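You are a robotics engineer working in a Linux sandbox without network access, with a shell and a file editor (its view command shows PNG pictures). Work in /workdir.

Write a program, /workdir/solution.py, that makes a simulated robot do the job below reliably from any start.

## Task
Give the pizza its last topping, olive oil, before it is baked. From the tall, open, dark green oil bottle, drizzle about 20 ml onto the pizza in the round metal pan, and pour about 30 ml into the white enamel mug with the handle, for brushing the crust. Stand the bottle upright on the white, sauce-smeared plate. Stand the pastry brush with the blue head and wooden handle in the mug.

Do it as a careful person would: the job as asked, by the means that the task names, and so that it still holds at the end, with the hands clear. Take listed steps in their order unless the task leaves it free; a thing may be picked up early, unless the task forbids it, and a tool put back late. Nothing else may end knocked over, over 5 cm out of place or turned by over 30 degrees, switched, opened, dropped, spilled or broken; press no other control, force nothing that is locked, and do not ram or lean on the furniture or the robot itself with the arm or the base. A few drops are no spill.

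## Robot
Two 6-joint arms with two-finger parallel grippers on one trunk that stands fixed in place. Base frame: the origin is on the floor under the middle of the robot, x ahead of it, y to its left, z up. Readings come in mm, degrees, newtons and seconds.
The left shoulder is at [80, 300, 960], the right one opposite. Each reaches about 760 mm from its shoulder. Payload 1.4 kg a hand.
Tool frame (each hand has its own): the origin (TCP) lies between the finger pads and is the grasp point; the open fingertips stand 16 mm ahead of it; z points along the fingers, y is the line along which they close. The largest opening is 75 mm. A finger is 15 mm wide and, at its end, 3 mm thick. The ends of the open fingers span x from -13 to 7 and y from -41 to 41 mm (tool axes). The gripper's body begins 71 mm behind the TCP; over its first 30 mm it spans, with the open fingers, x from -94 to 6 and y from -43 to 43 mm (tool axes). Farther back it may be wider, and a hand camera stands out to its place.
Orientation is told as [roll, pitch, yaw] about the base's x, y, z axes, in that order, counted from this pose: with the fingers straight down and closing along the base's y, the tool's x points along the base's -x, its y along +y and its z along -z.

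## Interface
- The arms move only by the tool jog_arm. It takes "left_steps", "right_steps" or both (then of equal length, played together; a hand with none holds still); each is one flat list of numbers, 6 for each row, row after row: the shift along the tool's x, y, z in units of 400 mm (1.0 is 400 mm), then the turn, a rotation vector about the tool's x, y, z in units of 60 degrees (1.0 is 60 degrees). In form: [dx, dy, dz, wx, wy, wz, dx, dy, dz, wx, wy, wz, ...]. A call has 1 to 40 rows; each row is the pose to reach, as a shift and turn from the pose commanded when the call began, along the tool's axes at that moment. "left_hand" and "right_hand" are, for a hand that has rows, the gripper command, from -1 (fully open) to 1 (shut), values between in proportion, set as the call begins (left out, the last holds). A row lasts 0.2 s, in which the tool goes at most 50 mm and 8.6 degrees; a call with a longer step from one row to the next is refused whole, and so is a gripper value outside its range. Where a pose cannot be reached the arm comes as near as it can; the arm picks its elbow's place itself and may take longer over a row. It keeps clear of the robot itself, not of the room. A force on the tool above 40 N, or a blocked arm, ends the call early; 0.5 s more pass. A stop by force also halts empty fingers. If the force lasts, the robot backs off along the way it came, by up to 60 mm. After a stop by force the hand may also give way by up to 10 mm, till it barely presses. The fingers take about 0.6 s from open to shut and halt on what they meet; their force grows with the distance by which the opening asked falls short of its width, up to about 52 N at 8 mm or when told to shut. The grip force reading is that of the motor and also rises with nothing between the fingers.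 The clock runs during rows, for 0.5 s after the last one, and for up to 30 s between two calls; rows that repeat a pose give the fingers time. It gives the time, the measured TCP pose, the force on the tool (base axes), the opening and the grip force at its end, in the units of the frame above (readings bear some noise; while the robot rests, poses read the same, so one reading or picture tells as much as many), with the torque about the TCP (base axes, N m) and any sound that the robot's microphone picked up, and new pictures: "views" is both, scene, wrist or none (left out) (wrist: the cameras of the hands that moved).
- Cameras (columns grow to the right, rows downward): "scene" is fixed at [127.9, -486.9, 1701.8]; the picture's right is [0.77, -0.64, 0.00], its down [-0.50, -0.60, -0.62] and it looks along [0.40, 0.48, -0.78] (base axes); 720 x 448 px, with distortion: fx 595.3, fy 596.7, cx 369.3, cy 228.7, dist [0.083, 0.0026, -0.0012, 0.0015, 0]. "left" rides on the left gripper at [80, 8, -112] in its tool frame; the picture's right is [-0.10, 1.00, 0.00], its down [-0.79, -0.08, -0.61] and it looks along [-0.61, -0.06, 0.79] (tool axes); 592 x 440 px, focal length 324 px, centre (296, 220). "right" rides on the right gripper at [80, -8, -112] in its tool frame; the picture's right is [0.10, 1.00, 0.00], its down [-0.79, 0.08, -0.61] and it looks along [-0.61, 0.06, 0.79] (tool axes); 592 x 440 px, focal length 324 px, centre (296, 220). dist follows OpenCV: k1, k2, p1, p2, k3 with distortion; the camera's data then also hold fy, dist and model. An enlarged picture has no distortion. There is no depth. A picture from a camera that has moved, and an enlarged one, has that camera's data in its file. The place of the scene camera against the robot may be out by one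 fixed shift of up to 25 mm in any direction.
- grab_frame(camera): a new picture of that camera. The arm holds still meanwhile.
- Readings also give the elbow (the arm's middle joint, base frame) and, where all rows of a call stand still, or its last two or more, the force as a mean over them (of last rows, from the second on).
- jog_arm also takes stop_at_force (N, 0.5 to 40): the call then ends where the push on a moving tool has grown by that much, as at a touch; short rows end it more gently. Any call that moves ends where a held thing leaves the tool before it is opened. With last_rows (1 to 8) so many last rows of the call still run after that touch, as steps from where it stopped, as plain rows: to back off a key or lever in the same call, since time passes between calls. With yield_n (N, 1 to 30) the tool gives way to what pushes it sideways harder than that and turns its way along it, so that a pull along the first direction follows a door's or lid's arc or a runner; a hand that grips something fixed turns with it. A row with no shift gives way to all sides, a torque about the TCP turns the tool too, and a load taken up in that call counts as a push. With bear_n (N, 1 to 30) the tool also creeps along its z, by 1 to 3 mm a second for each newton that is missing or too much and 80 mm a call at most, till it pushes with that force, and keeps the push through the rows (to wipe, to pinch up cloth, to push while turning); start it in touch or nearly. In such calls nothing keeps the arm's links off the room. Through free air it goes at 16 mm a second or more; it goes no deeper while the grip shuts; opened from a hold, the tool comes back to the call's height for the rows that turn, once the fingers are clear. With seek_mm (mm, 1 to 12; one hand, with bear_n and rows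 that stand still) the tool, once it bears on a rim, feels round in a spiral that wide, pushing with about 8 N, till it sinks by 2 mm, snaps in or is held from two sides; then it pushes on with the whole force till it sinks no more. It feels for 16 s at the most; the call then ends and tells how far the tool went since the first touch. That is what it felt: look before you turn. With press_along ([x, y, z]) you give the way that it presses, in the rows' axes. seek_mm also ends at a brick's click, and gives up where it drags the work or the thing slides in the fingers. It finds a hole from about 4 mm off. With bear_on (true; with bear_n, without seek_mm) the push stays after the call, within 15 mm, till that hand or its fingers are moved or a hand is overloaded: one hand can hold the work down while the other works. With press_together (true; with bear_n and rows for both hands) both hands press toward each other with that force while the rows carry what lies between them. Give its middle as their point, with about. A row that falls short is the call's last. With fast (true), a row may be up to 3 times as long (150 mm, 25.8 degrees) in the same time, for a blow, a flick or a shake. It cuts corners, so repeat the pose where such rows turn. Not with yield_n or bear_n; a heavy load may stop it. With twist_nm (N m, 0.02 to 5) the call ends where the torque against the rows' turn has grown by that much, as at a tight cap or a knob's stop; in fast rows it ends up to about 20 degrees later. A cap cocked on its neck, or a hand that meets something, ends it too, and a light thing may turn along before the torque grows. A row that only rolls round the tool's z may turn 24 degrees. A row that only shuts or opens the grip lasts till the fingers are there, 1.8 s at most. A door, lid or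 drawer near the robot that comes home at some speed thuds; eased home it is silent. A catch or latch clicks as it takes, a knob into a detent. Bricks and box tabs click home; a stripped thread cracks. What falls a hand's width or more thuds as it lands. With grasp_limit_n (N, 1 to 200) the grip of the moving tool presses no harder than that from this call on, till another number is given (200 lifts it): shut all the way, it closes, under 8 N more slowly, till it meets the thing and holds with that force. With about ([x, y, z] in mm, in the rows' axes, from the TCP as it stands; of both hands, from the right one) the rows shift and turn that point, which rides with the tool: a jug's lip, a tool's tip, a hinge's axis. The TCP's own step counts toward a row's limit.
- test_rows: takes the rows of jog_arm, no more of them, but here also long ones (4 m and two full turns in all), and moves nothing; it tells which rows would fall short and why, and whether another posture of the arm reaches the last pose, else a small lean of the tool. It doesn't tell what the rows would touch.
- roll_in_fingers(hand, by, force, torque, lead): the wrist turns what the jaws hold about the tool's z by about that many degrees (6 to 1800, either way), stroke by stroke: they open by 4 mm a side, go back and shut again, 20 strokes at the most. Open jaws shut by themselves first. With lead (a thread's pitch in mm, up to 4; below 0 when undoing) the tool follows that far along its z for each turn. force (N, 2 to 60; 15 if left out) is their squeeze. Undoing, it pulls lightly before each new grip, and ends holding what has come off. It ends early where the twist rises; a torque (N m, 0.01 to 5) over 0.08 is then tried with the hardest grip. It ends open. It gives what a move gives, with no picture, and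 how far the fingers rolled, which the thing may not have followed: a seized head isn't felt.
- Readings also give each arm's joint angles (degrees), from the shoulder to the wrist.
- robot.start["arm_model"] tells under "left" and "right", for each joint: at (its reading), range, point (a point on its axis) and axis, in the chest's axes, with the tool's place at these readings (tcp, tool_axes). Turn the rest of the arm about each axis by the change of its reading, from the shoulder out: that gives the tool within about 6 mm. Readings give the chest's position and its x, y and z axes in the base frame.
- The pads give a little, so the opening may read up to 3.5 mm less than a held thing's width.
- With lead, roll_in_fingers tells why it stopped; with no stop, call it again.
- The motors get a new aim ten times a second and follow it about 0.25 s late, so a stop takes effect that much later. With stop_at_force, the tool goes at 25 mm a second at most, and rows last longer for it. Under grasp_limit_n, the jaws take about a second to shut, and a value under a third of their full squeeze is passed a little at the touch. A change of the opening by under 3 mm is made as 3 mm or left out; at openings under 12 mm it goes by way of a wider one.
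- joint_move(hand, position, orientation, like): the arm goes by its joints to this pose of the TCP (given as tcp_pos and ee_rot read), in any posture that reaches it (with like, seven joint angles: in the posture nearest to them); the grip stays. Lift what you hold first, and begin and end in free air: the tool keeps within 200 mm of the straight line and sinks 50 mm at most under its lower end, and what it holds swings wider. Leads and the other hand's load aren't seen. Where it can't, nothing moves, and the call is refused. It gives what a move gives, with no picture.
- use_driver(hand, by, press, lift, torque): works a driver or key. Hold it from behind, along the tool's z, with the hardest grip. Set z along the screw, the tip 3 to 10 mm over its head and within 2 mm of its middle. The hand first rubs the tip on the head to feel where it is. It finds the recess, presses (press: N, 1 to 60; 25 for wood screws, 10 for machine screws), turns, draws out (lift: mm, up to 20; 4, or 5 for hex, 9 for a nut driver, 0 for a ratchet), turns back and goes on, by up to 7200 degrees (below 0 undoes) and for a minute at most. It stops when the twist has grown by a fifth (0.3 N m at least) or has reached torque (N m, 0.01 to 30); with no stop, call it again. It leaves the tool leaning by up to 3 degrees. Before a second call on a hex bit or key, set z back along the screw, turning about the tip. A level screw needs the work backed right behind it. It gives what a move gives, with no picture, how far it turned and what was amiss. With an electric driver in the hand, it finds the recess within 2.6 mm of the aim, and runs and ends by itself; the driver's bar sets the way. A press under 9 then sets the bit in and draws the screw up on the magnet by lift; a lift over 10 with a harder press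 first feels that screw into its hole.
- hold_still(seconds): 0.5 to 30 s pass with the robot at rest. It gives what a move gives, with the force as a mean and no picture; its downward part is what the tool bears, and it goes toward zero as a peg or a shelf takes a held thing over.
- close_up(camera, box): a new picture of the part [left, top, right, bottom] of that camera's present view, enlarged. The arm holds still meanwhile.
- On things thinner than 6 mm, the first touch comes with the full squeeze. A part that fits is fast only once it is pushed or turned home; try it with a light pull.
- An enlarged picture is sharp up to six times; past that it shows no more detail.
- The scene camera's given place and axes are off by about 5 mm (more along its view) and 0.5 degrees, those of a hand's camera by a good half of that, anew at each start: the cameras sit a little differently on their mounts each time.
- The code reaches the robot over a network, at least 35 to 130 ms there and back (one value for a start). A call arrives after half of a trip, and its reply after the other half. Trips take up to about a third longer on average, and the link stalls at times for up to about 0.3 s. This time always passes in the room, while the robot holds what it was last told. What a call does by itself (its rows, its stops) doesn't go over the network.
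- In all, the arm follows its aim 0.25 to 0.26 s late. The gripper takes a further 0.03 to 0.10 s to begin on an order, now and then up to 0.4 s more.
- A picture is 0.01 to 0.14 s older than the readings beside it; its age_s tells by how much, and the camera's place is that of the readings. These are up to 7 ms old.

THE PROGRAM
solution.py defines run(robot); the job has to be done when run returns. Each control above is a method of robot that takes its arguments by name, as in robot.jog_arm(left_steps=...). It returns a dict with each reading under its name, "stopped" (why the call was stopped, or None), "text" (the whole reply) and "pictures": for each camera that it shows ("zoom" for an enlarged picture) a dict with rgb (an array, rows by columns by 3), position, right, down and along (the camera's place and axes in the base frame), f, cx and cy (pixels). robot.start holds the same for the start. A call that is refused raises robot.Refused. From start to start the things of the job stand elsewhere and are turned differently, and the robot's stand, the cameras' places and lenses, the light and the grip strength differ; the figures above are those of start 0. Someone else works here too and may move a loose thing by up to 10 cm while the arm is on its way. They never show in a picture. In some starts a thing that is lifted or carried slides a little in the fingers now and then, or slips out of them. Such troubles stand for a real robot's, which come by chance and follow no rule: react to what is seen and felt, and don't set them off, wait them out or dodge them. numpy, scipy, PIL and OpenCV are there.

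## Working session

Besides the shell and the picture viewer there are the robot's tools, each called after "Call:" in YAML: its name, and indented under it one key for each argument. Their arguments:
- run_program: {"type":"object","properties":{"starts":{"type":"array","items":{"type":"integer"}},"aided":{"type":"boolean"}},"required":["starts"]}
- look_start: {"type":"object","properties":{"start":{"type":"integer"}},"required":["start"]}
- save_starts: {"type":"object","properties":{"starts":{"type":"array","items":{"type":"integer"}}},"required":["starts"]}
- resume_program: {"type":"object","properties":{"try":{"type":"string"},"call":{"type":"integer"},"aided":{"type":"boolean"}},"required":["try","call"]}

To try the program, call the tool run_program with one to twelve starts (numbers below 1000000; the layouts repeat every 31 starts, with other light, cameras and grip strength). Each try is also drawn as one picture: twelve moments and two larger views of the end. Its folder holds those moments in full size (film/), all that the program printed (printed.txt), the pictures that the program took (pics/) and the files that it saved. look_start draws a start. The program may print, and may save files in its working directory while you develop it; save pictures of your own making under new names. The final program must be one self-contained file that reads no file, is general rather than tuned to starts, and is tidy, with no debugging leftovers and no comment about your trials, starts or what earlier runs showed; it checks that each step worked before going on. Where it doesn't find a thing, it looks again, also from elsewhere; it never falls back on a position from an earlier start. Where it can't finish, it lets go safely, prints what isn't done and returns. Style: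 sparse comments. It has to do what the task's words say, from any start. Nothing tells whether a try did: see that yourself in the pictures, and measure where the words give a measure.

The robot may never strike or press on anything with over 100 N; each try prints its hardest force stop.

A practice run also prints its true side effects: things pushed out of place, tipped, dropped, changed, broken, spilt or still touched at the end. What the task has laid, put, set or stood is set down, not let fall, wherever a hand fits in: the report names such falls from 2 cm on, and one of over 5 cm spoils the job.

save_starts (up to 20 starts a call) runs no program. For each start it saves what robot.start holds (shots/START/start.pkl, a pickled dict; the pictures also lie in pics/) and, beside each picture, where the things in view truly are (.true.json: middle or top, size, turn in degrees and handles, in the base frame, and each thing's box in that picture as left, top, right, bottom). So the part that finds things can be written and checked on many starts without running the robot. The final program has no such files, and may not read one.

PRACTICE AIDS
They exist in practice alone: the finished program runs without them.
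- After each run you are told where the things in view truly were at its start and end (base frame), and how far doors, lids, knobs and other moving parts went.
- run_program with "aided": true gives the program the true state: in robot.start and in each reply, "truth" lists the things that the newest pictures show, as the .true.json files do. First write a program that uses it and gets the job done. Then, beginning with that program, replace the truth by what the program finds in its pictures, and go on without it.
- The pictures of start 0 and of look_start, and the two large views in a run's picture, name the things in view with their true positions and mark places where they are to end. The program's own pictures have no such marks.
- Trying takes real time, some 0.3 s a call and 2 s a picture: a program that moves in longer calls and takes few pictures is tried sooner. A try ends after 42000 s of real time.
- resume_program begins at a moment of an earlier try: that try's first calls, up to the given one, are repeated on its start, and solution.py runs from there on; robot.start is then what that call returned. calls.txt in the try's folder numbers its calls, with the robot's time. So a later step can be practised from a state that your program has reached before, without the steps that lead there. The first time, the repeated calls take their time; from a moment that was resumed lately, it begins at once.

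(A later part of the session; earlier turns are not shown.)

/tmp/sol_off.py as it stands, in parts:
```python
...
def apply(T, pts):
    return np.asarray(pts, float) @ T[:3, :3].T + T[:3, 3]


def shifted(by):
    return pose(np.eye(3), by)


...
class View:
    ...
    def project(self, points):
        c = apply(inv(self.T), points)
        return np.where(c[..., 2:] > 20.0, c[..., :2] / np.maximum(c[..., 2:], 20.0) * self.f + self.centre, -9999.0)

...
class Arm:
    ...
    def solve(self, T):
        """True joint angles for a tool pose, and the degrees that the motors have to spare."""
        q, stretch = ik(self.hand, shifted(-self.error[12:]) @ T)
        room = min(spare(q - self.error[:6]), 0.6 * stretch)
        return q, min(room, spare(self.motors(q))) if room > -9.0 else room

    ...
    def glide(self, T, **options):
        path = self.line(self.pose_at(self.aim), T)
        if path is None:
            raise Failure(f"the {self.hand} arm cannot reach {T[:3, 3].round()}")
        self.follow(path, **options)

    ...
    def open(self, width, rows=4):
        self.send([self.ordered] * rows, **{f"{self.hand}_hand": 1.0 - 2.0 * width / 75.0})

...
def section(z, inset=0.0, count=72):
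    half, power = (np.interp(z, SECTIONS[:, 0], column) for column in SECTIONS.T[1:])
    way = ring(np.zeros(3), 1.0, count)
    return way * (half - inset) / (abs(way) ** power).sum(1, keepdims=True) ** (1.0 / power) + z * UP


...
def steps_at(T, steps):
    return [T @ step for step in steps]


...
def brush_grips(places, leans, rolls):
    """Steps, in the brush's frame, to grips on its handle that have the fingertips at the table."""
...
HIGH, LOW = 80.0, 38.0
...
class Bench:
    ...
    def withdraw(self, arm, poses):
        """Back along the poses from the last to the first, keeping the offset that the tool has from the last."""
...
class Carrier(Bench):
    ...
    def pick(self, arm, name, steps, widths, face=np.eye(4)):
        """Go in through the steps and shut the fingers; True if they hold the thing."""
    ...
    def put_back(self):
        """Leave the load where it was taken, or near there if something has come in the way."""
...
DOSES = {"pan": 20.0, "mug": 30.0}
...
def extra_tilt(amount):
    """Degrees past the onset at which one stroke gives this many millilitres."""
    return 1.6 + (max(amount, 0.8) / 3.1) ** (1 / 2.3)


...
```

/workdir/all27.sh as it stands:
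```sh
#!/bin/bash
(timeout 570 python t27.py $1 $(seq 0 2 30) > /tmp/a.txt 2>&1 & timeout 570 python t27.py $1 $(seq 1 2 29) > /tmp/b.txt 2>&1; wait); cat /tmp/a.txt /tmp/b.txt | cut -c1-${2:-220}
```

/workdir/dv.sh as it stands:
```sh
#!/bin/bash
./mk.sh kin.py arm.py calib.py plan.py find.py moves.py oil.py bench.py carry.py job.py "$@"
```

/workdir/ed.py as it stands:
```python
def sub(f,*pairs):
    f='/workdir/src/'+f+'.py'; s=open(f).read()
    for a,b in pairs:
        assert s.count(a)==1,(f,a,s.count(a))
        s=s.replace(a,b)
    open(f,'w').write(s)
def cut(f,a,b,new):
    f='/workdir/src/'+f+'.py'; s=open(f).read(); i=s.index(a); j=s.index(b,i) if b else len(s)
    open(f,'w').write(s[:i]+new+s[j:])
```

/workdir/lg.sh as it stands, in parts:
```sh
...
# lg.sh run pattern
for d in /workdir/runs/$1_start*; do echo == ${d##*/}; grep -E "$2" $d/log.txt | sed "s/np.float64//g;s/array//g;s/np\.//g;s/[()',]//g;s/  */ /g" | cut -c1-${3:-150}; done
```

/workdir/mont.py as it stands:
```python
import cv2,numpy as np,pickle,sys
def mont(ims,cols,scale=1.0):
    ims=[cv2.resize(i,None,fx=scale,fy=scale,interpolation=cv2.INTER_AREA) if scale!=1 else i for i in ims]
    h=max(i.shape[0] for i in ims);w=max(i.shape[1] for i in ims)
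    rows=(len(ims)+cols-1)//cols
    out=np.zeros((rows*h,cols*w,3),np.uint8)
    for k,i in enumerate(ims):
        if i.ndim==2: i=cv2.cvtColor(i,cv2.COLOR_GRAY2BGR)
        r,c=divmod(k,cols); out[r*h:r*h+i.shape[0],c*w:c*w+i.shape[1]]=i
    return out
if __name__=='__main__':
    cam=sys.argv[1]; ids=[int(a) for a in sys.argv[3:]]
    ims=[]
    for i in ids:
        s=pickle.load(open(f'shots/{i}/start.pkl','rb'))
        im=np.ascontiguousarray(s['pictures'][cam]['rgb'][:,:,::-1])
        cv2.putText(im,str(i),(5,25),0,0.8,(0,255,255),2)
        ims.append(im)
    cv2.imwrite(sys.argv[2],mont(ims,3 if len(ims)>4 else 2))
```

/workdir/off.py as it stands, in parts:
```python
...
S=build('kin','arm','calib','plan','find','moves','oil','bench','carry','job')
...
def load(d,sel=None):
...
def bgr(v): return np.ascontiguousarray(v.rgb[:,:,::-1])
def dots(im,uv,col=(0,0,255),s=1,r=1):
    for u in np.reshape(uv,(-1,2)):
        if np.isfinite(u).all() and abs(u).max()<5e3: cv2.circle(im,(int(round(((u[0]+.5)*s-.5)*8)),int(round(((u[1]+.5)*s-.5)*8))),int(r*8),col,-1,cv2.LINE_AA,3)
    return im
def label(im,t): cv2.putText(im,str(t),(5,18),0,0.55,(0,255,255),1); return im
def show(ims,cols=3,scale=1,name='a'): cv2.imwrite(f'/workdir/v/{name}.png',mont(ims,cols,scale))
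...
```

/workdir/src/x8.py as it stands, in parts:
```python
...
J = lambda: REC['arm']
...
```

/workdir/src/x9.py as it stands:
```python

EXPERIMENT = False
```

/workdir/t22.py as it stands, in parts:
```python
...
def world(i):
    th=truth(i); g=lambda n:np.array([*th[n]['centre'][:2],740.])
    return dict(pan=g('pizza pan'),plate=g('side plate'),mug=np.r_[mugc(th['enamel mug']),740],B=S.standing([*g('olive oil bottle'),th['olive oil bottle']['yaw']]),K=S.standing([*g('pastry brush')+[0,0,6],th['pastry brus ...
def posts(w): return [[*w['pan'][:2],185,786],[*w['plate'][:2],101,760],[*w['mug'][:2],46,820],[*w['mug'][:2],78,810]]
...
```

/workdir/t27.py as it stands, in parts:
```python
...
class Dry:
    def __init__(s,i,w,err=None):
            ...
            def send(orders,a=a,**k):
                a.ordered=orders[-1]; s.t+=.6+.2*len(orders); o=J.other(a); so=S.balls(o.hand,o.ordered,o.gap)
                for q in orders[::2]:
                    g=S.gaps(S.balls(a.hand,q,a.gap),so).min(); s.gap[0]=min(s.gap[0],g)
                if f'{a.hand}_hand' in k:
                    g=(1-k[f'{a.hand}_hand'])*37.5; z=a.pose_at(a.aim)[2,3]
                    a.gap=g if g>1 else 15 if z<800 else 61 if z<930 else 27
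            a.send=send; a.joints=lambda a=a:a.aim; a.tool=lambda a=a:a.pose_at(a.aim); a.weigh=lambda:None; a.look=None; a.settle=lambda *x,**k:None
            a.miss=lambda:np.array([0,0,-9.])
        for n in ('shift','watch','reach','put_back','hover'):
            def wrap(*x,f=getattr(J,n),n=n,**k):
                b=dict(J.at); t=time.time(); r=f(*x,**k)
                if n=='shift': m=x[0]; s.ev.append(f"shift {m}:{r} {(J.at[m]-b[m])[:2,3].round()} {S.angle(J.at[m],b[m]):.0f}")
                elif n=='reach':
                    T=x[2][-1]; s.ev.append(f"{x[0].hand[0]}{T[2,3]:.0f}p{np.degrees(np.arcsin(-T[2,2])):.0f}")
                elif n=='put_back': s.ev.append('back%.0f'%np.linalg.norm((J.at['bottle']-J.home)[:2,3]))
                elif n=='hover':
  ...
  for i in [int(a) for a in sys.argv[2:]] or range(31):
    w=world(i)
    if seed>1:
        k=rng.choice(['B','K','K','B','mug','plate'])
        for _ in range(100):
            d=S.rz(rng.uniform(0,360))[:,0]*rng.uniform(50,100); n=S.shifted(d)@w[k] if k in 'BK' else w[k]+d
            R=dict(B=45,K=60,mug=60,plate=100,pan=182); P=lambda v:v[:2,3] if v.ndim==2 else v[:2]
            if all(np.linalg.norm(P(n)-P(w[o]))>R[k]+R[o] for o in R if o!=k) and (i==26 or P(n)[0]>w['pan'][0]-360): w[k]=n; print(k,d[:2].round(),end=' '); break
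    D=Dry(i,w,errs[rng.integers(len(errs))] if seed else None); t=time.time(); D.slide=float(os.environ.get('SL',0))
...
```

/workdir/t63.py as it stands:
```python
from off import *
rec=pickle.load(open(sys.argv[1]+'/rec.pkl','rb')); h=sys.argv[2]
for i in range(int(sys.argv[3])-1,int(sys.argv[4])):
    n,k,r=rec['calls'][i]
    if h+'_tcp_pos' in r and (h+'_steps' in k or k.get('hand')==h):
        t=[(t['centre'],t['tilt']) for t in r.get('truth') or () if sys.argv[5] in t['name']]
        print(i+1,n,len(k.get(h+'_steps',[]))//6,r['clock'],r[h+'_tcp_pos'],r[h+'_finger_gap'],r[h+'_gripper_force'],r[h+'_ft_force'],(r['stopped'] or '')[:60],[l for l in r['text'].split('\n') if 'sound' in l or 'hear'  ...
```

```bash
cd /workdir; python - <<'EOF'
from ed import sub,cut
sub('job',
("""            self.bias += 0.7 * (extra - extra_tilt(amount) - self.bias) - 0.08
""","""            short = extra - extra_tilt(amount) - self.bias
            self.bias += (0.45 if short > 0.0 else 0.8) * short - 0.05
"""),
("share = 0.5 if self.strokes[name] else 0.37","share = 0.45 if self.strokes[name] else 0.33"),
("max(2.5, share * wanted)","max(2.0, share * wanted)"),
("wanted < 0.1 * DOSES[name]","wanted < 0.09 * DOSES[name]"),
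("""                self.put_back()
            else:
                share""","""                self.put_back()
                self.bias -= 0.25
            else:
                share"""),
("brush_grips((15.0, -15.0), range(-60, 61, 10), range(-16, 17, 8))","brush_grips((15.0, -15.0, 32.0, -60.0), range(-56, 57, 8), range(-24, 25, 8))"),
("""            if way is None:
                break
            arm, steps = way[1]
            if self.pick(arm, "brush", steps, (8.0, 24.0)):
                return self.withdraw(arm, steps_at(self.home, steps))
""","""            if way is None:
                if self.low == LOW[-1]:
                    break
                self.low = LOW[-1]
            elif self.pick(way[1][0], "brush", way[1][1], (8.0, 24.0)):
                return self.withdraw(self.holder, steps_at(self.home, self.steps))
"""))
sub('bench',("HIGH, LOW = 80.0, 38.0","# How high over the table an arm stays: on its ways, and at its work (as a rule, and if nothing else will do).\nHIGH, LOW = 80.0, (38.0, 16.0)"),
("self.table + LOW, self.posts(without)","self.table + self.low, self.posts(without)"),
("self.lost, self.mishaps = None, {}, None, False, 0","self.lost, self.mishaps, self.low = None, {}, None, False, 0, LOW[0]"))
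EOF
python - <<'EOF'
s=open('/workdir/t27.py').read()
s=s.replace("            a.miss=lambda:np.array([0,0,-9.])","""            a.miss=lambda:np.array([0,0,0.])
            def sink(poses,a=a):
                for T in poses:
                    a.glide(T,speed=.2,ease=2)
                    z=(T@J.inside)[2,3] if J.holder is a else T[2,3]-15
                    if z<748: a.aim=a.solve(S.shifted([0,0,745-z])@T)[0]; return True
            a.sink=sink""")
s=s.replace("    w=world(i)\n","    w=world(i)\n    if seed:\n        for k in w:\n            d=np.r_[rng.normal(3,6),rng.normal(0,6),0]\n            if k in('B','K'): w[k]=S.shifted(d)@w[k]\n            elif k in('mug','plate','pan'): w[k]=w[k]+d\n")
open('/workdir/t27.py','w').write(s)
EOF
cat t22.py | head -20; ./all27.sh 1 200
```

```text
from off import *
def world(i):
    th=truth(i); g=lambda n:np.array([*th[n]['centre'][:2],740.])
    return dict(pan=g('pizza pan'),plate=g('side plate'),mug=np.r_[mugc(th['enamel mug']),740],B=S.standing([*g('olive oil bottle'),th['olive oil bottle']['yaw']]),K=S.standing([*g('pastry brush')+[0,0,6],th['pastry brush']['yaw']]))
def posts(w): return [[*w['pan'][:2],185,786],[*w['plate'][:2],101,760],[*w['mug'][:2],46,820],[*w['mug'][:2],78,810]]
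if __name__=='__main__':
  A=arms_of()
  for i in range(31):
    w=world(i); a=A[i!=26]; t=time.time(); o=[]
    low=S.Space(a,740+38,posts(w))
    for pitch in (10,16,22):
        grip=S.side_grip(pitch); r=S.choose(S.grasp_options(low,w['B'],grip))
        with S.holding(a,S.inv(grip),S.BOTTLE_BALLS[1:],8.5,110):
            l=S.choose(S.landing_options(low,w['plate']+9*S.UP,S.inv(grip),0,28))
        o.append(f"{pitch}: g{r[0] if r else -9:5.2f} l{l[0] if l else -9:5.2f} s{np.linalg.norm((l[1][0][-1][:3,3]-w['plate'])[:2]) if l else 0:2.0f}")
    grip=S.side_grip(16)
    with S.holding(a,S.inv(grip),S.BOTTLE_BALLS,8.5,110):
        out=S.unit((w['pan']-[60,-300*S.SIDE[a.hand],0])*[1,1,0])
        p=S.choose(S.tipping_options(low,[(d/150+(z-125)/100,w['pan']-d*out+z*S.UP) for d in (0,25,50) for z in (125,145)],S.inv(grip),0,84,[45*S.rz(k)[:,0] for k in (0,90,180,270)]))
        m=S.choose(S.tipping_options(low,[((z-125)/100,w['mug']+z*S.UP) for z in (125,145,165)],S.inv(grip),0,86,[]))
0 ok r135p20 p0,96,-90 p25,96,-90 p25,96,-90 p50,96,-90 p0,96,-90 m0,103,-75 m0,103,-75 m0,103,-75 m0,103,-75 m0,103,-75 m0,103,-75 l11p80 gap 42 sim 545 cpu 10
2 ok r135p16 p25,98,-90 p25,98,-90 p25,98,-90 p50,98,-90 p25,98,-90 m0,165,-82 m0,165,-82 m0,165,-82 m0,165,-82 m0,165,-82 m0,165,-82 l10p90 gap 34 sim 576 cpu 8
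4 ok r135p20 p0,96,-90 p25,96,-90 p25,96,-90 p50,96,-90 p0,96,-90 m0,93,-75 m0,93,-75 m0,93,-75 m0,93,-75 m0,93,-75 m0,93,-75 l10p74 shift brush:True [-90.   0.] 30 l10p90 gap 28 sim 588 cpu 22
6 ok r135p20 p0,96,-90 p25,96,-90 p25,96,-90 p50,96,-90 p0,96,-90 m0,89,-75 m0,89,-75 m0,89,-75 m0,89,-75 m0,89,-75 m0,89,-75 l10p74 shift brush:True [-60.   0.] 90 l10p90 gap 32 sim 612 cpu 18
8 ok r135p12 p25,105,-90 p25,105,-90 p25,105,-90 p50,105,-90 p25,105,-90 m0,139,-82 m0,139,-82 m0,139,-82 m0,139,-82 m0,139,-82 m0,139,-82 l10p75 gap 40 sim 528 cpu 11
10 ok r135p20 p20,101,-90 p25,101,-90 p25,101,-90 p50,101,-90 p20,101,-90 m0,108,-75 m0,108,-75 m0,108,-75 m0,108,-75 m0,108,-75 m0,108,-75 l10p90 gap 44 sim 510 cpu 9
12 ok r135p20 p20,96,-90 p25,96,-90 p25,96,-90 p50,96,-90 p20,96,-90 m0,87,-75 m0,87,-75 m0,87,-75 m0,87,-75 m0,87,-75 m0,87,-75 l10p90 gap 38 sim 591 cpu 8
14 ok r135p20 p0,96,-90 p25,96,-90 p25,96,-90 p50,96,-90 p0,96,-90 m0,101,-75 m0,101,-75 m0,101,-75 m0,101,-75 m0,101,-75 m0,101,-75 l10p75 gap 38 sim 552 cpu 8
16 ok r135p20 p50,94,-90 p50,94,-90 p50,94,-90 p50,94,-90 p50,94,-90 m0,133,-82 m0,133,-82 m0,133,-82 m0,133,-82 m0,133,-82 m0,133,-82 l10p58 shift brush:True [-120.    0.] 60 l11p80 gap 38 sim 560 cp
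18 ok NOWATCH NOWATCH r135p20 p20,92,-90 p25,92,-90 p25,92,-90 p50,92,-90 p20,92,-90 m0,105,-75 m0,105,-75 m0,105,-75 m0,105,-75 m0,105,-75 m0,105,-75 l10p90 gap 35 sim 541 cpu 16
20 ok r255p55 shift bottle:True [-0.  0.] 22 r135p20 p0,95,-90 p25,95,-90 p25,95,-90 p50,95,-90 p0,95,-90 m0,165,-82 m0,165,-82 m0,165,-82 m0,165,-82 m0,165,-82 m0,165,-82 l10p90 gap 32 sim 593 cpu 10
22 ok r135p20 p45,106,-90 p25,106,-90 p25,106,-90 p50,106,-90 p20,106,-90 m0,102,-75 m0,102,-75 m0,102,-75 m0,102,-75 m0,102,-75 m0,102,-75 l10p90 gap 31 sim 527 cpu 9
24 ok l135p23 p45,-108,90 p0,-108,90 p0,-108,90 p0,-108,90 p20,-108,90 m0,-79,60 m0,-79,60 m0,-79,60 m0,-79,60 m0,-79,60 m0,-79,60 l10p90 gap 22 sim 577 cpu 9
26 ok l135p20 p45,-32,82 p45,-32,82 p45,-32,82 p45,-32,82 p45,-32,82 m0,-81,75 m0,-81,75 m0,-81,75 m0,-81,75 m0,-81,75 m0,-81,75 shift brush:False [0. 0.] 0 l11p80 gap 30 sim 659 cpu 45
28 ok r135p20 p25,99,-90 p25,99,-90 p25,99,-90 p50,99,-90 p25,99,-90 m0,119,-82 m0,119,-82 m0,119,-82 m0,119,-82 m0,119,-82 m0,119,-82 l10p82 shift brush:True [-90.   0.] 0 l10p90 gap 31 sim 557 cpu 9
30 ok r135p20 p50,94,-90 p50,94,-90 p50,94,-90 p50,94,-90 p50,94,-90 m0,131,-82 m0,131,-82 m0,131,-82 m0,131,-82 m0,131,-82 m0,131,-82 l10p75 gap 43 sim 543 cpu 8
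1 ok r135p20 p70,97,-90 p70,97,-90 p70,97,-90 p70,97,-90 p70,97,-90 m0,132,-82 m0,132,-82 m0,132,-82 m0,132,-82 m0,132,-82 m0,132,-82 l10p66 shift brush:True [-120.   30.] 30 l10p90 gap 44 sim 560 cpu
3 ok r135p23 p25,95,-90 p25,95,-90 p25,95,-90 p50,95,-90 p25,95,-90 m0,142,-75 m0,142,-75 m0,142,-75 m0,142,-75 m0,142,-75 m0,142,-75 l12p72 gap 35 sim 530 cpu 8
5 ok r135p23 p25,91,-90 p25,91,-90 p25,91,-90 p50,91,-90 p25,91,-90 m0,136,-75 m0,136,-75 m0,136,-75 m0,136,-75 m0,136,-75 m0,136,-75 l10p66 shift brush:True [-60.   0.] 30 l10p90 gap 51 sim 577 cpu 1
7 ok r135p20 p0,96,-90 p25,96,-90 p25,96,-90 p50,96,-90 p0,96,-90 m0,110,-75 m0,110,-75 m0,110,-75 m0,110,-75 m0,110,-75 m0,110,-75 l10p66 shift brush:True [-90.  -0.] 60 l10p90 gap 46 sim 577 cpu 18
9 ok r135p20 p45,97,-90 p25,97,-90 p25,97,-90 p50,97,-90 p20,97,-90 m0,176,-82 m0,176,-82 m0,176,-82 m0,176,-82 m0,176,-82 m0,176,-82 l10p82 shift brush:True [-30.   0.] 60 l10p90 gap 34 sim 605 cpu 1
11 ok r135p20 p25,99,-90 p25,99,-90 p25,99,-90 p50,99,-90 p25,99,-90 m0,107,-75 m0,107,-75 m0,107,-75 m0,107,-75 m0,107,-75 m0,107,-75 l10p74 shift brush:True [-30.   0.] 90 l10p90 gap 37 sim 595 cpu 
13 ok r135p16 p25,82,-90 p25,82,-90 p25,82,-90 p50,82,-90 p25,82,-90 m0,150,-82 m0,150,-82 m0,150,-82 m0,150,-82 m0,150,-82 m0,150,-82 l10p74 shift brush:True [-0.  0.] 60 l10p90 gap 49 sim 637 cpu 15
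15 ok r135p23 p0,101,-90 p25,101,-90 p25,101,-90 p50,101,-90 p0,101,-90 m0,146,-75 m0,146,-75 m0,146,-75 m0,146,-75 m0,146,-75 m0,146,-75 l10p90 gap 37 sim 554 cpu 8
17 ok r135p20 p0,95,-90 p25,95,-90 p25,95,-90 p50,95,-90 p0,95,-90 m0,104,-75 m0,104,-75 m0,104,-75 m0,104,-75 m0,104,-75 m0,104,-75 l10p66 shift brush:True [-90.  30.] 60 l10p90 gap 26 sim 596 cpu 19
19 ok r135p20 p0,96,-90 p25,96,-90 p25,96,-90 p50,96,-90 p0,96,-90 m0,162,-82 m0,162,-82 m0,162,-82 m0,162,-82 m0,162,-82 m0,162,-82 l10p74 shift brush:True [-60.   0.] 90 l10p90 gap 31 sim 593 cpu 16
21 ok r135p20 p0,95,-90 p25,95,-90 p25,95,-90 p50,95,-90 p0,95,-90 m0,143,-75 m0,143,-75 m0,143,-75 m0,143,-75 m0,143,-75 m0,143,-75 l10p90 gap 34 sim 533 cpu 9
23 ok r135p16 p70,97,-90 p70,97,-90 p70,97,-90 p70,97,-90 p70,97,-90 m0,134,-82 m0,134,-82 m0,134,-82 m0,134,-82 m0,134,-82 m0,134,-82 l10p90 gap 37 sim 521 cpu 8
25 ok r135p20 p25,99,-90 p25,99,-90 p25,99,-90 p50,99,-90 p25,99,-90 m0,146,-82 m0,146,-82 m0,146,-82 m0,146,-82 m0,146,-82 m0,146,-82 l10p82 shift brush:True [-30.  -0.] 60 l10p90 gap 32 sim 567 cpu 
27 ok r135p20 p45,106,-90 p25,106,-90 p25,106,-90 p25,106,-90 p20,106,-90 m0,108,-75 m0,108,-75 m0,108,-75 m0,108,-75 m0,108,-75 m0,108,-75 l12p72 gap 47 sim 526 cpu 9
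29 ok r255p55 shift bottle:True [0. 0.] 22 r135p23 p20,97,-90 p25,97,-90 p25,97,-90 p50,97,-90 p20,97,-90 m0,90,-75 m0,90,-75 m0,90,-75 m0,90,-75 m0,90,-75 m0,90,-75 l10p90 gap 30 sim 605 cpu 8
```

```bash
cd /workdir; ./dv.sh dbg.py x9.py x8.py
```

```text
1972 ../solution.py
```

Call:
run_program:
  starts: [43,47,48,49,52,53]
  aided: true

```text
start 43: the program ran to its end; ended at 905 s after 318 calls; force stops 0; side effects: none; picture: runs/020_start43/film.png
truly, at the start (base frame, mm): olive oil bottle middle [419.0, -288.0, 884.0], turned 57.0 degrees; pizza pan middle [691.0, 57.0, 763.0], turned 90.0 degrees; enamel mug middle [386.0, -79.0, 780.0], turned 16.0 degrees; side plate middle [751.0, -273.0, 750.0], turned 120.0 degrees; pastry brush middle [452.0, 310.0, 746.0], turned -84.0 degrees; mug top [372.0, -83.0, 744.0], turned 16.0 degrees; large glass bowl middle [440.0, 580.0, 779.0], turned 90.0 degrees; garlic slice middle [546.0, 111.0, 755.0], turned 90.0 degrees; green pepper strip middle [596.0, 165.0, 761.0], turned 90.0 degrees; red pepper strip middle [587.0, 140.0, 756.0], turned 90.0 degrees; red pepper strip middle [557.0, 93.0, 756.0], turned 90.0 degrees; green pepper strip middle [580.0, 86.0, 759.0], turned 90.0 degrees; green pepper strip middle [553.0, 46.0, 757.0], turned 90.0 degrees
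truly, at the end (base frame, mm): olive oil bottle middle [754.0, -272.0, 890.0], turned 93.0 degrees; pizza pan middle [691.0, 57.0, 763.0], turned 90.0 degrees; enamel mug middle [387.0, -79.0, 780.0], turned 16.0 degrees; side plate middle [751.0, -273.0, 750.0], turned 120.0 degrees; pastry brush middle [407.0, -67.0, 826.0], turned -155.0 degrees; large glass bowl middle [440.0, 580.0, 779.0], turned 90.0 degrees
pan: 20.7 ml of oil
mug: 27.9 ml of oil
Done.

start 47: the program ran to its end; ended at 955 s after 390 calls; force stops 0; side effects: none; picture: runs/020_start47/film.png
truly, at the start (base frame, mm): olive oil bottle middle [484.0, -151.0, 884.0], turned 12.0 degrees; pizza pan middle [741.0, 57.0, 763.0], turned 90.0 degrees; enamel mug middle [453.0, 97.0, 780.0], turned 127.0 degrees; side plate middle [728.0, -279.0, 750.0], turned -113.0 degrees; pastry brush middle [675.0, 380.0, 746.0], turned -164.0 degrees; onion sliver middle [617.0, -49.0, 767.0], turned 90.0 degrees; red pepper strip middle [683.0, -70.0, 756.0], turned 90.0 degrees; red pepper strip middle [654.0, -36.0, 756.0], turned 90.0 degrees; green pepper strip middle [616.0, 2.0, 757.0], turned 90.0 degrees; onion sliver middle [683.0, -36.0, 758.0], turned 89.0 degrees; garlic slice middle [697.0, -43.0, 755.0], turned 90.0 degrees; red pepper strip middle [715.0, -64.0, 756.0], turned 90.0 degrees; red pepper strip middle [691.0, -33.0, 757.0], turned 91.0 degrees; green pepper strip middle [603.0, 46.0, 757.0], turned 90.0 degrees; onion sliver middle [710.0, -46.0, 757.0], turned 87.0 degrees; green pepper strip middle [673.0, -4.0, 759.0], turned 90.0 degrees
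truly, at the end (base frame, mm): olive oil bottle middle [744.0, -280.0, 890.0], turned 4.0 degrees; pizza pan middle [741.0, 57.0, 763.0], turned 90.0 degrees; enamel mug middle [453.0, 97.0, 780.0], turned 127.0 degrees; side plate middle [728.0, -279.0, 750.0], turned -113.0 degrees; pastry brush middle [742.0, 418.0, 746.0], turned -167.0 degrees; large glass bowl middle [490.0, 580.0, 779.0], turned 90.0 degrees
pan: 19.0 ml of oil
mug: 29.0 ml of oil
Trouble: could not take the brush
Trouble: could not take the brush
Trouble: could not take the brush
Trouble: could not take the brush
Trouble: could not take the brush
Trouble: could not take the brush
Trouble: could not take the brush
Trouble: could not take the brush
Trouble: could not take the brush
Trouble: could not take the brush
Trouble: could not take the brush
Not done: stand the brush in the mug

start 48: the program ran to its end; ended at 824 s after 332 calls; force stops 0; side effects: none; picture: runs/020_start48/film.png
truly, at the start (base frame, mm): olive oil bottle middle [523.0, -250.0, 884.0], turned 84.0 degrees; pizza pan middle [691.0, 57.0, 763.0], turned 90.0 degrees; enamel mug middle [402.0, -27.0, 780.0], turned 55.0 degrees; side plate middle [741.0, -276.0, 750.0], turned -149.0 degrees; pastry brush middle [621.0, 338.0, 746.0], turned -149.0 degrees; mug top [393.0, -39.0, 744.0], turned 55.0 degrees; large glass bowl middle [440.0, 580.0, 779.0], turned 90.0 degrees; garlic slice middle [546.0, 111.0, 755.0], turned 90.0 degrees; green pepper strip middle [596.0, 165.0, 761.0], turned 90.0 degrees; red pepper strip middle [587.0, 139.0, 756.0], turned 90.0 degrees; red pepper strip middle [557.0, 92.0, 756.0], turned 90.0 degrees; green pepper strip middle [580.0, 86.0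, 759.0], turned 90.0 degrees; green pepper strip middle [553.0, 46.0, 757.0], turned 90.0 degrees
truly, at the end (base frame, mm): olive oil bottle middle [742.0, -275.0, 890.0], turned 92.0 degrees; pizza pan middle [691.0, 57.0, 763.0], turned 90.0 degrees; enamel mug middle [402.0, -27.0, 780.0], turned 55.0 degrees; side plate middle [741.0, -276.0, 750.0], turned -149.0 degrees; pastry brush middle [377.0, -79.0, 839.0], turned 71.0 degrees; large glass bowl middle [440.0, 580.0, 779.0], turned 90.0 degrees
pan: 44.3 ml of oil
mug: 29.3 ml of oil
Done.

start 49: the program ran to its end; ended at 1042 s after 417 calls; force stops 0; side effects: none; picture: runs/020_start49/film.png
truly, at the start (base frame, mm): olive oil bottle middle [410.0, -369.0, 884.0], turned -145.0 degrees; pizza pan middle [691.0, 7.0, 763.0], turned 90.0 degrees; enamel mug middle [398.0, -27.0, 780.0], turned 24.0 degrees; side plate middle [766.0, -354.0, 750.0], turned 164.0 degrees; pastry brush middle [556.0, 324.0, 746.0], turned 90.0 degrees; mug top [384.0, -33.0, 744.0], turned 24.0 degrees; large glass bowl middle [440.0, 530.0, 779.0], turned 90.0 degrees; onion sliver middle [567.0, -99.0, 767.0], turned 90.0 degrees; green pepper strip middle [566.0, -48.0, 757.0], turned 90.0 degrees; onion sliver middle [603.0, -106.0, 758.0], turned 89.0 degrees; red pepper strip middle [604.0, -86.0, 756.0], turned 90.0 degrees; green pepper strip middle [553.0, -4.0, 757.0], turned 90.0 degrees; onion sliver middle [634.0, -132.0, 758.0], turned 91.0 degrees; red pepper strip middle [633.0, -120.0, 756.0], turned 90.0 degrees; onion sliver middle [633.0, -86.0, 758.0], turned 89.0 degrees; green pepper strip middle [601.0, -34.0, 757.0], turned 90.0 degrees
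truly, at the end (base frame, mm): olive oil bottle middle [768.0, -350.0, 890.0], turned 176.0 degrees; pizza pan middle [691.0, 7.0, 763.0], turned 90.0 degrees; enamel mug middle [398.0, -27.0, 780.0], turned 24.0 degrees; side plate middle [766.0, -354.0, 750.0], turned 164.0 degrees; pastry brush middle [362.0, -64.0, 826.0], turned 54.0 degrees; large glass bowl middle [440.0, 530.0, 779.0], turned 90.0 degrees
Trouble: the right arm was halted: stopped in row 18 (right hand): the held thing left the tool; the commanded pose is now the measured one
pan: 20.5 ml of oil
mug: 29.8 ml of oil
Done.

start 52: the program ran to its end; ended at 953 s after 405 calls; force stops 0; side effects: none; picture: runs/020_start52/film.png
truly, at the start (base frame, mm): olive oil bottle middle [428.0, -235.0, 884.0], turned 146.0 degrees; pizza pan middle [691.0, 57.0, 763.0], turned 90.0 degrees; enamel mug middle [382.0, 115.0, 780.0], turned 14.0 degrees; side plate middle [760.0, -271.0, 750.0], turned -170.0 degrees; pastry brush middle [456.0, 339.0, 746.0], turned -43.0 degrees; mug top [367.0, 111.0, 744.0], turned 14.0 degrees; green pepper strip middle [553.0, 46.0, 757.0], turned 90.0 degrees; red pepper strip middle [557.0, 92.0, 756.0], turned 90.0 degrees; green pepper strip middle [580.0, 86.0, 759.0], turned 90.0 degrees; green pepper strip middle [566.0, 2.0, 757.0], turned 90.0 degrees; red pepper strip middle [587.0, 139.0, 756.0], turned 90.0 degrees; red pepper strip middle [592.0, 113.0, 756.0], turned 90.0 degrees; red pepper strip middle [589.0, 43.0, 757.0], turned 90.0 degrees; green pepper strip middle [596.0, 92.0, 756.0], turned 90.0 degrees; green pepper strip middle [596.0, 165.0, 761.0], turned 90.0 degrees
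truly, at the end (base frame, mm): olive oil bottle middle [753.0, -271.0, 890.0], turned -177.0 degrees; pizza pan middle [691.0, 57.0, 763.0], turned 90.0 degrees; enamel mug middle [381.0, 114.0, 780.0], turned 15.0 degrees; side plate middle [760.0, -271.0, 750.0], turned -170.0 degrees; pastry brush middle [361.0, 73.0, 826.0], turned 82.0 degrees; mug top [367.0, 111.0, 744.0], turned 15.0 degrees; large glass bowl middle [440.0, 580.0, 779.0], turned 90.0 degrees; green pepper strip middle [436.0, 784.0, 784.0], turned 90.0 degrees; red pepper strip middle [428.0, 796.0, 787.0], turned 89.0 degrees
Trouble: the right arm was halted: stopped in row 11 (right hand): the held thing left the tool; the commanded pose is now the measured one
pan: 19.7 ml of oil
mug: 28.6 ml of oil
Trouble: cannot see the brush in the hand
Done.

start 53: the program ran to its end; ended at 657 s after 249 calls; force stops 0; side effects: none; picture: runs/020_start53/film.png
truly, at the start (base frame, mm): olive oil bottle middle [474.0, -363.0, 884.0], turned 19.0 degrees; pizza pan middle [641.0, 7.0, 763.0], turned 90.0 degrees; enamel mug middle [361.0, -48.0, 780.0], turned 164.0 degrees; side plate middle [683.0, -324.0, 750.0], turned -67.0 degrees; pastry brush middle [396.0, 299.0, 746.0], turned 107.0 degrees; garlic slice middle [496.0, 61.0, 755.0], turned 90.0 degrees; red pepper strip middle [507.0, 43.0, 756.0], turned 90.0 degrees; green pepper strip middle [503.0, -4.0, 757.0], turned 90.0 degrees; green pepper strip middle [530.0, 36.0, 759.0], turned 90.0 degrees; red pepper strip middle [537.0, 90.0, 756.0], turned 90.0 degrees; red pepper strip middle [542.0, 63.0, 756.0], turned 90.0 degrees; green pepper strip middle [546.0, 115.0, 761.0], turned 90.0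 degrees; green pepper strip middle [516.0, -47.0, 757.0], turned 90.0 degrees; green pepper strip middle [546.0, 42.0, 756.0], turned 90.0 degrees; onion sliver middle [526.0, -32.0, 755.0], turned 90.0 degrees; red pepper strip middle [539.0, -6.0, 757.0], turned 90.0 degrees
truly, at the end (base frame, mm): olive oil bottle middle [694.0, -323.0, 890.0], turned 0.0 degrees; pizza pan middle [641.0, 7.0, 763.0], turned 90.0 degrees; enamel mug middle [359.0, -48.0, 780.0], turned 163.0 degrees; side plate middle [683.0, -324.0, 750.0], turned -67.0 degrees; pastry brush middle [348.0, -81.0, 826.0], turned 45.0 degrees; large glass bowl middle [390.0, 530.0, 779.0], turned 90.0 degrees
pan: 21.3 ml of oil
mug: 27.6 ml of oil
Done.
```

```bash
cd /workdir; f() { sed "s/np.float64//g;s/array//g;s/np\.//g;s/[()',]//g;s/  */ /g;s/dtype=float64//g" | cut -c1-${1:-150}; }; grep -E "^measure|STROKE|^fit_held |^oil_level|RAISED|^put_back" runs/020_start48/log.txt | head -32 | f; echo; awk '/^set_down bottle|^set_down \(.bottle/{c++} {print}' runs/020_start47/log.txt | grep -vE "^settle|^glide|^watch|^open" | tail -42 | head -24 | f
```

```text
fit_held [-2.6 -2.1 -1.7] [-0.2 0.6 -3.8] 0.41 n26 c61 cpu2.6
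fit_held [-3.8 -1.8 -6.2] [0.2 0.3 2.5] 0.44 n28 c66 cpu2.8
oil_level 163.96654041859932 n28 c66 cpu0.1
fit_held [-3.2 -1.4 -4.9] [-0.2 0.7 1.5] 0.42 n30 c70 cpu2.7
oil_level 163.87069188960083 n30 c70 cpu0.1
measure V 468.9 {pan: []  mug: [] } bias 0.00 [ 3.1 0. 139.9] 158.1 n30 c70 cpu5.9
STROKE pan extra 2.99 late 0.65 after 0.51 skew 0 [-25. -13.7 159. ] [ -2.4 -0.6 -18. ] 183.2
fit_held [-0.2 -0. -0.3] [ 0. 0.1 -0.2] 0.93 n33 c81 cpu0.4
oil_level 160.9373122378186 n33 c81 cpu0.1
measure V 460.0 {pan: [8.8] mug: [] } bias -0.20 [ 3.1 0. 139.9] 199.6 n33 c81 cpu0.6
STROKE pan extra 2.63 late 0.90 after 0.99 skew 0 [-22.7 -11.8 159.8] [ -2.8 0.3 -18.8] 222.4
fit_held [-0.1 -0. -4.1] [-0. 0.3 -0.3] 0.94 n36 c92 cpu0.4
oil_level 159.37199685139916 n36 c92 cpu0.1
measure V 455.3 {pan: [8.8 4.7] mug: [] } bias -0.23 [ 3.4 0. 144.3] 239.1 n36 c92 cpu0.6
STROKE pan extra 2.34 late 1.00 after 0.94 skew 0 [-42.8 -25. 160.1] [ -1.2 1.8 -16.1] 261.2
fit_held [-2.1 -0.1 -7.7] [ 0.2 -0. -0.7] 0.94 n39 c103 cpu0.4
oil_level 158.06762361444316 n39 c103 cpu0.1
measure V 451.4 {pan: [8.8 4.7 3.9] mug: [] } bias -0.39 [ 5.5 0. 152.1] 277.1 n39 c103 cpu0.6
STROKE pan extra 2.03 late 0.48 after 0.83 skew 0 [-44. -24.2 160.1] [ -3.2 0.5 -15.4] 299.8
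fit_held [-2.9 -0.1 -2.1] [ 0.2 0.5 -0. ] 0.94 n42 c114 cpu0.5
oil_level 157.85036282556604 n42 c114 cpu0.1
measure V 450.7 {pan: [8.8 4.7 3.9 0.7] mug: [] } bias -0.32 [ 8.2 0. 154.2] 315.9 n42 c114 cpu0.7
STROKE pan extra 2.11 late 1.06 after 0.57 skew 0 [-44.3 -23.8 159.9] [ -3.4 2.2 -15.9] 338.9
fit_held [-4. -0.1 -8.4] [-0.4 -2.1 -0.7] 0.92 n45 c125 cpu0.5
oil_level None n45 c125 cpu0.1
fit_held [-3.7 0. -9.1] [-0.1 -2.3 -0.7] 0.79 n46 c128 cpu0.5
oil_level None n46 c128 cpu0.1
fit_held [-2.5 -0. -8.8] [-0. -2.2 -0.1] 0.42 n47 c131 cpu0.6
fit_held [-1.3 -0.2 -9.3] [-0.2 -2.3 -0.7] 0.89 n48 c134 cpu0.6
oil_level None n48 c134 cpu0.1
fit_held [-4.1 -0.1 -9. ] [-0.3 -2.2 -0.7] 0.92 n49 c137 cpu0.5
oil_level 149.1580047418306 n49 c137 cpu0.1

oil_level 159.88251358380361 n99 c306 cpu0.1
measure V 456.9 {pan: [ 3.2 10. 3.5 0.8 1.6] mug: [1.5 1.5 8.9 7.1 1.8 2. 6.3]} bias 0.18 [ -0.1 0. 153.3] 805.1 n99 c306 cpu0.5
recognise plate [ 745.5 -290.2 743. 0. ] n100 c309 cpu0.1
recognise plate [ 745.6 -290.2 743. 0. ] n101 c311 cpu0.0
sink True 836.2 [ 747.6 -287.6 903.7] [ -2. -2.6 -13.7] n101 c323 cpu0.0
set_down bottle [ 746.2 -288.2 752. 2.2] [[744.0 -280.0 890.0] 4.0 0] n101 c327 cpu0.1
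fit_bottle [ 755.9 -290.6 745.2 -9.5] 0.42 n103 c332 cpu1.0
fit_bottle [ 755.9 -290.6 745.2 -9.5] 0.42 n103 c332 cpu0.9
recognise bottle [ 755.9 -290.6 745.2 -9.5] n103 c332 cpu2.0
find_brush [ 693.4 375.7 747.7 -163.5] 0.9 n104 c335 cpu0.1
recognise brush [ 693.4 375.7 747.7 -163.5] n104 c335 cpu0.1
pick left brush False 75.0 n104 c335 cpu0.2
shift brush True n104 c335 cpu5.6
find_brush [ 692.5 374.6 747.7 -163.5] 0.88 n105 c337 cpu0.1
recognise brush [ 692.5 374.6 747.7 -163.5] n105 c337 cpu0.1
find_brush [ 759.1 412.8 747.7 -167.3] 0.74 n106 c343 cpu0.2
recognise brush [ 759.1 412.8 747.7 -167.3] n106 c343 cpu0.2
pick left brush False 75.0 n106 c344 cpu0.3
shift brush True n106 c344 cpu5.0
shift brush False n106 c344 cpu0.3
shift brush False n106 c344 cpu0.3
recover None n106 c350 cpu0.0
shift brush False n106 c350 cpu0.3
recover None n106 c354 cpu0.0
```

```bash
cd /workdir; f() { sed "s/np.float64//g;s/array//g;s/np\.//g;s/[()',]//g;s/  */ /g;s/dtype=float64//g" | cut -c1-${1:-150}; }; grep -E "^measure|STROKE|^oil_level|RAISED|^put_back" runs/020_start48/log.txt | tail -n +22 | head -24 | f 120;  python t63.py runs/020_start47 left 334 345 brush | cut -c1-150; cat > t74.py <<'EOF'
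from off import *
rec,A,V=load('runs/020_start48',lambda k,e:k in (41,44,45,47,48,51))
G={n:k for t,n,k in rec['notes'] if t=='gauge'}
ims=[]
for v in V:
    if v and v.n+1 in G:
        k=G[v.n+1]; B=k['C']@k['labels']; uv=v.project(S.apply(B,[0,0,152.])); x,y=uv.astype(int)
        im=bgr(v)
        for z,c in ((157.8,(0,0,255)),(149.2,(255,0,0))): dots(im,v.project(S.apply(B,S.section(z,3,8)[1::2])),c,r=1)
        im=cv2.copyMakeBorder(im,200,200,200,200,0)[y+200-95:y+200+95,x+200-125:x+200+125]
        ims.append(label(cv2.resize(im,None,fx=2,fy=2,interpolation=cv2.INTER_CUBIC),v.n+1))
show(ims,3)
EOF
python t74.py
```

```text
put_back None n50 c157 cpu3.3
oil_level 157.04830115537283 n60 c184 cpu0.1
oil_level 157.87858710846396 n64 c192 cpu0.1
measure V 450.8 {pan: [ 8.8 4.7 3.9 0.7 26.1] mug: [] } bias -1.98 [ 3.2 0. 139.3] 499.1 n64 c192 cpu8.8
STROKE mug extra 1.28 late 0.95 after 0.25 skew 15 [ -0.3 0.1 159.4] [ 1. 0.4 -0.8] 523.0
oil_level 157.64443324619702 n67 c203 cpu0.1
measure V 450.1 {pan: [ 8.8 4.7 3.9 0.7 26.1] mug: [0.7]} bias -1.53 [ 2.1 0. 144.9] 538.6 n67 c203 cpu0.6
STROKE mug extra 1.94 late 0.66 after 0.36 skew 15 [ 0.2 0.1 159.9] [ 0.1 -0.2 -0.7] 560.0
oil_level 157.36104881039284 n70 c214 cpu0.1
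measure V 449.3 {pan: [ 8.8 4.7 3.9 0.7 26.1] mug: [0.7 0.9]} bias -1.00 [ 3.4 0. 148.2] 575.2 n70 c214 cpu0.7
STROKE mug extra 2.46 late 1.28 after 0.94 skew 15 [ -0.2 0.2 160.1] [-1.5 -2. -1.8] 597.9
oil_level None n73 c225 cpu0.1
oil_level None n74 c228 cpu0.1
oil_level 148.13196755980982 n75 c231 cpu0.1
measure V 421.5 {pan: [ 8.8 4.7 3.9 0.7 26.1] mug: [ 0.7 0.9 27.8]} bias -1.64 [ 11.9 0. 162.2] 623.0 n75 c231 cpu2.1
334 jog_arm 20 871.2 [629.2, 361.3, 843.3] 75.0 0.0 [2.6, -0.1, 1.1]  [] [([675.0, 380.0, 746.0], 0)]
336 jog_arm 4 877.4 [620.6, 361.4, 839.5] 75.0 0.1 [7.5, 0.4, -0.4]  [] [([675.0, 380.0, 746.0], 0)]
338 jog_arm 7 879.6 [636.4, 365.2, 792.2] 75.0 0.0 [-4.6, -1.1, 2.4]  [] [([742.0, 418.0, 746.0], 0)]
339 jog_arm 2 880.5 [636.7, 364.3, 787.4] 75.0 0.1 [-6.9, -0.7, 1.3]  [] [([742.0, 418.0, 746.0], 0)]
340 jog_arm 2 881.5 [635.7, 364.2, 785.9] 75.0 0.0 [2.3, -0.8, 1.7]  [] [([742.0, 418.0, 746.0], 0)]
341 jog_arm 2 882.5 [634.7, 364.5, 786.0] 75.0 0.1 [-1.7, -0.4, -1.6]  [] [([742.0, 418.0, 746.0], 0)]
342 jog_arm 2 883.5 [634.5, 364.9, 785.8] 75.0 0.1 [2.9, 0.2, 0.2]  [] [([742.0, 418.0, 746.0], 0)]
344 jog_arm 6 885.4 [613.4, 360.1, 837.2] 75.0 0.0 [9.0, 0.0, -0.7]  [] [([742.0, 418.0, 746.0], 0)]
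345 jog_arm 4 887.4 [613.4, 360.0, 837.1] 75.0 0.1 [6.8, -0.2, -0.6]  [] [([742.0, 418.0, 746.0], 0)]
```

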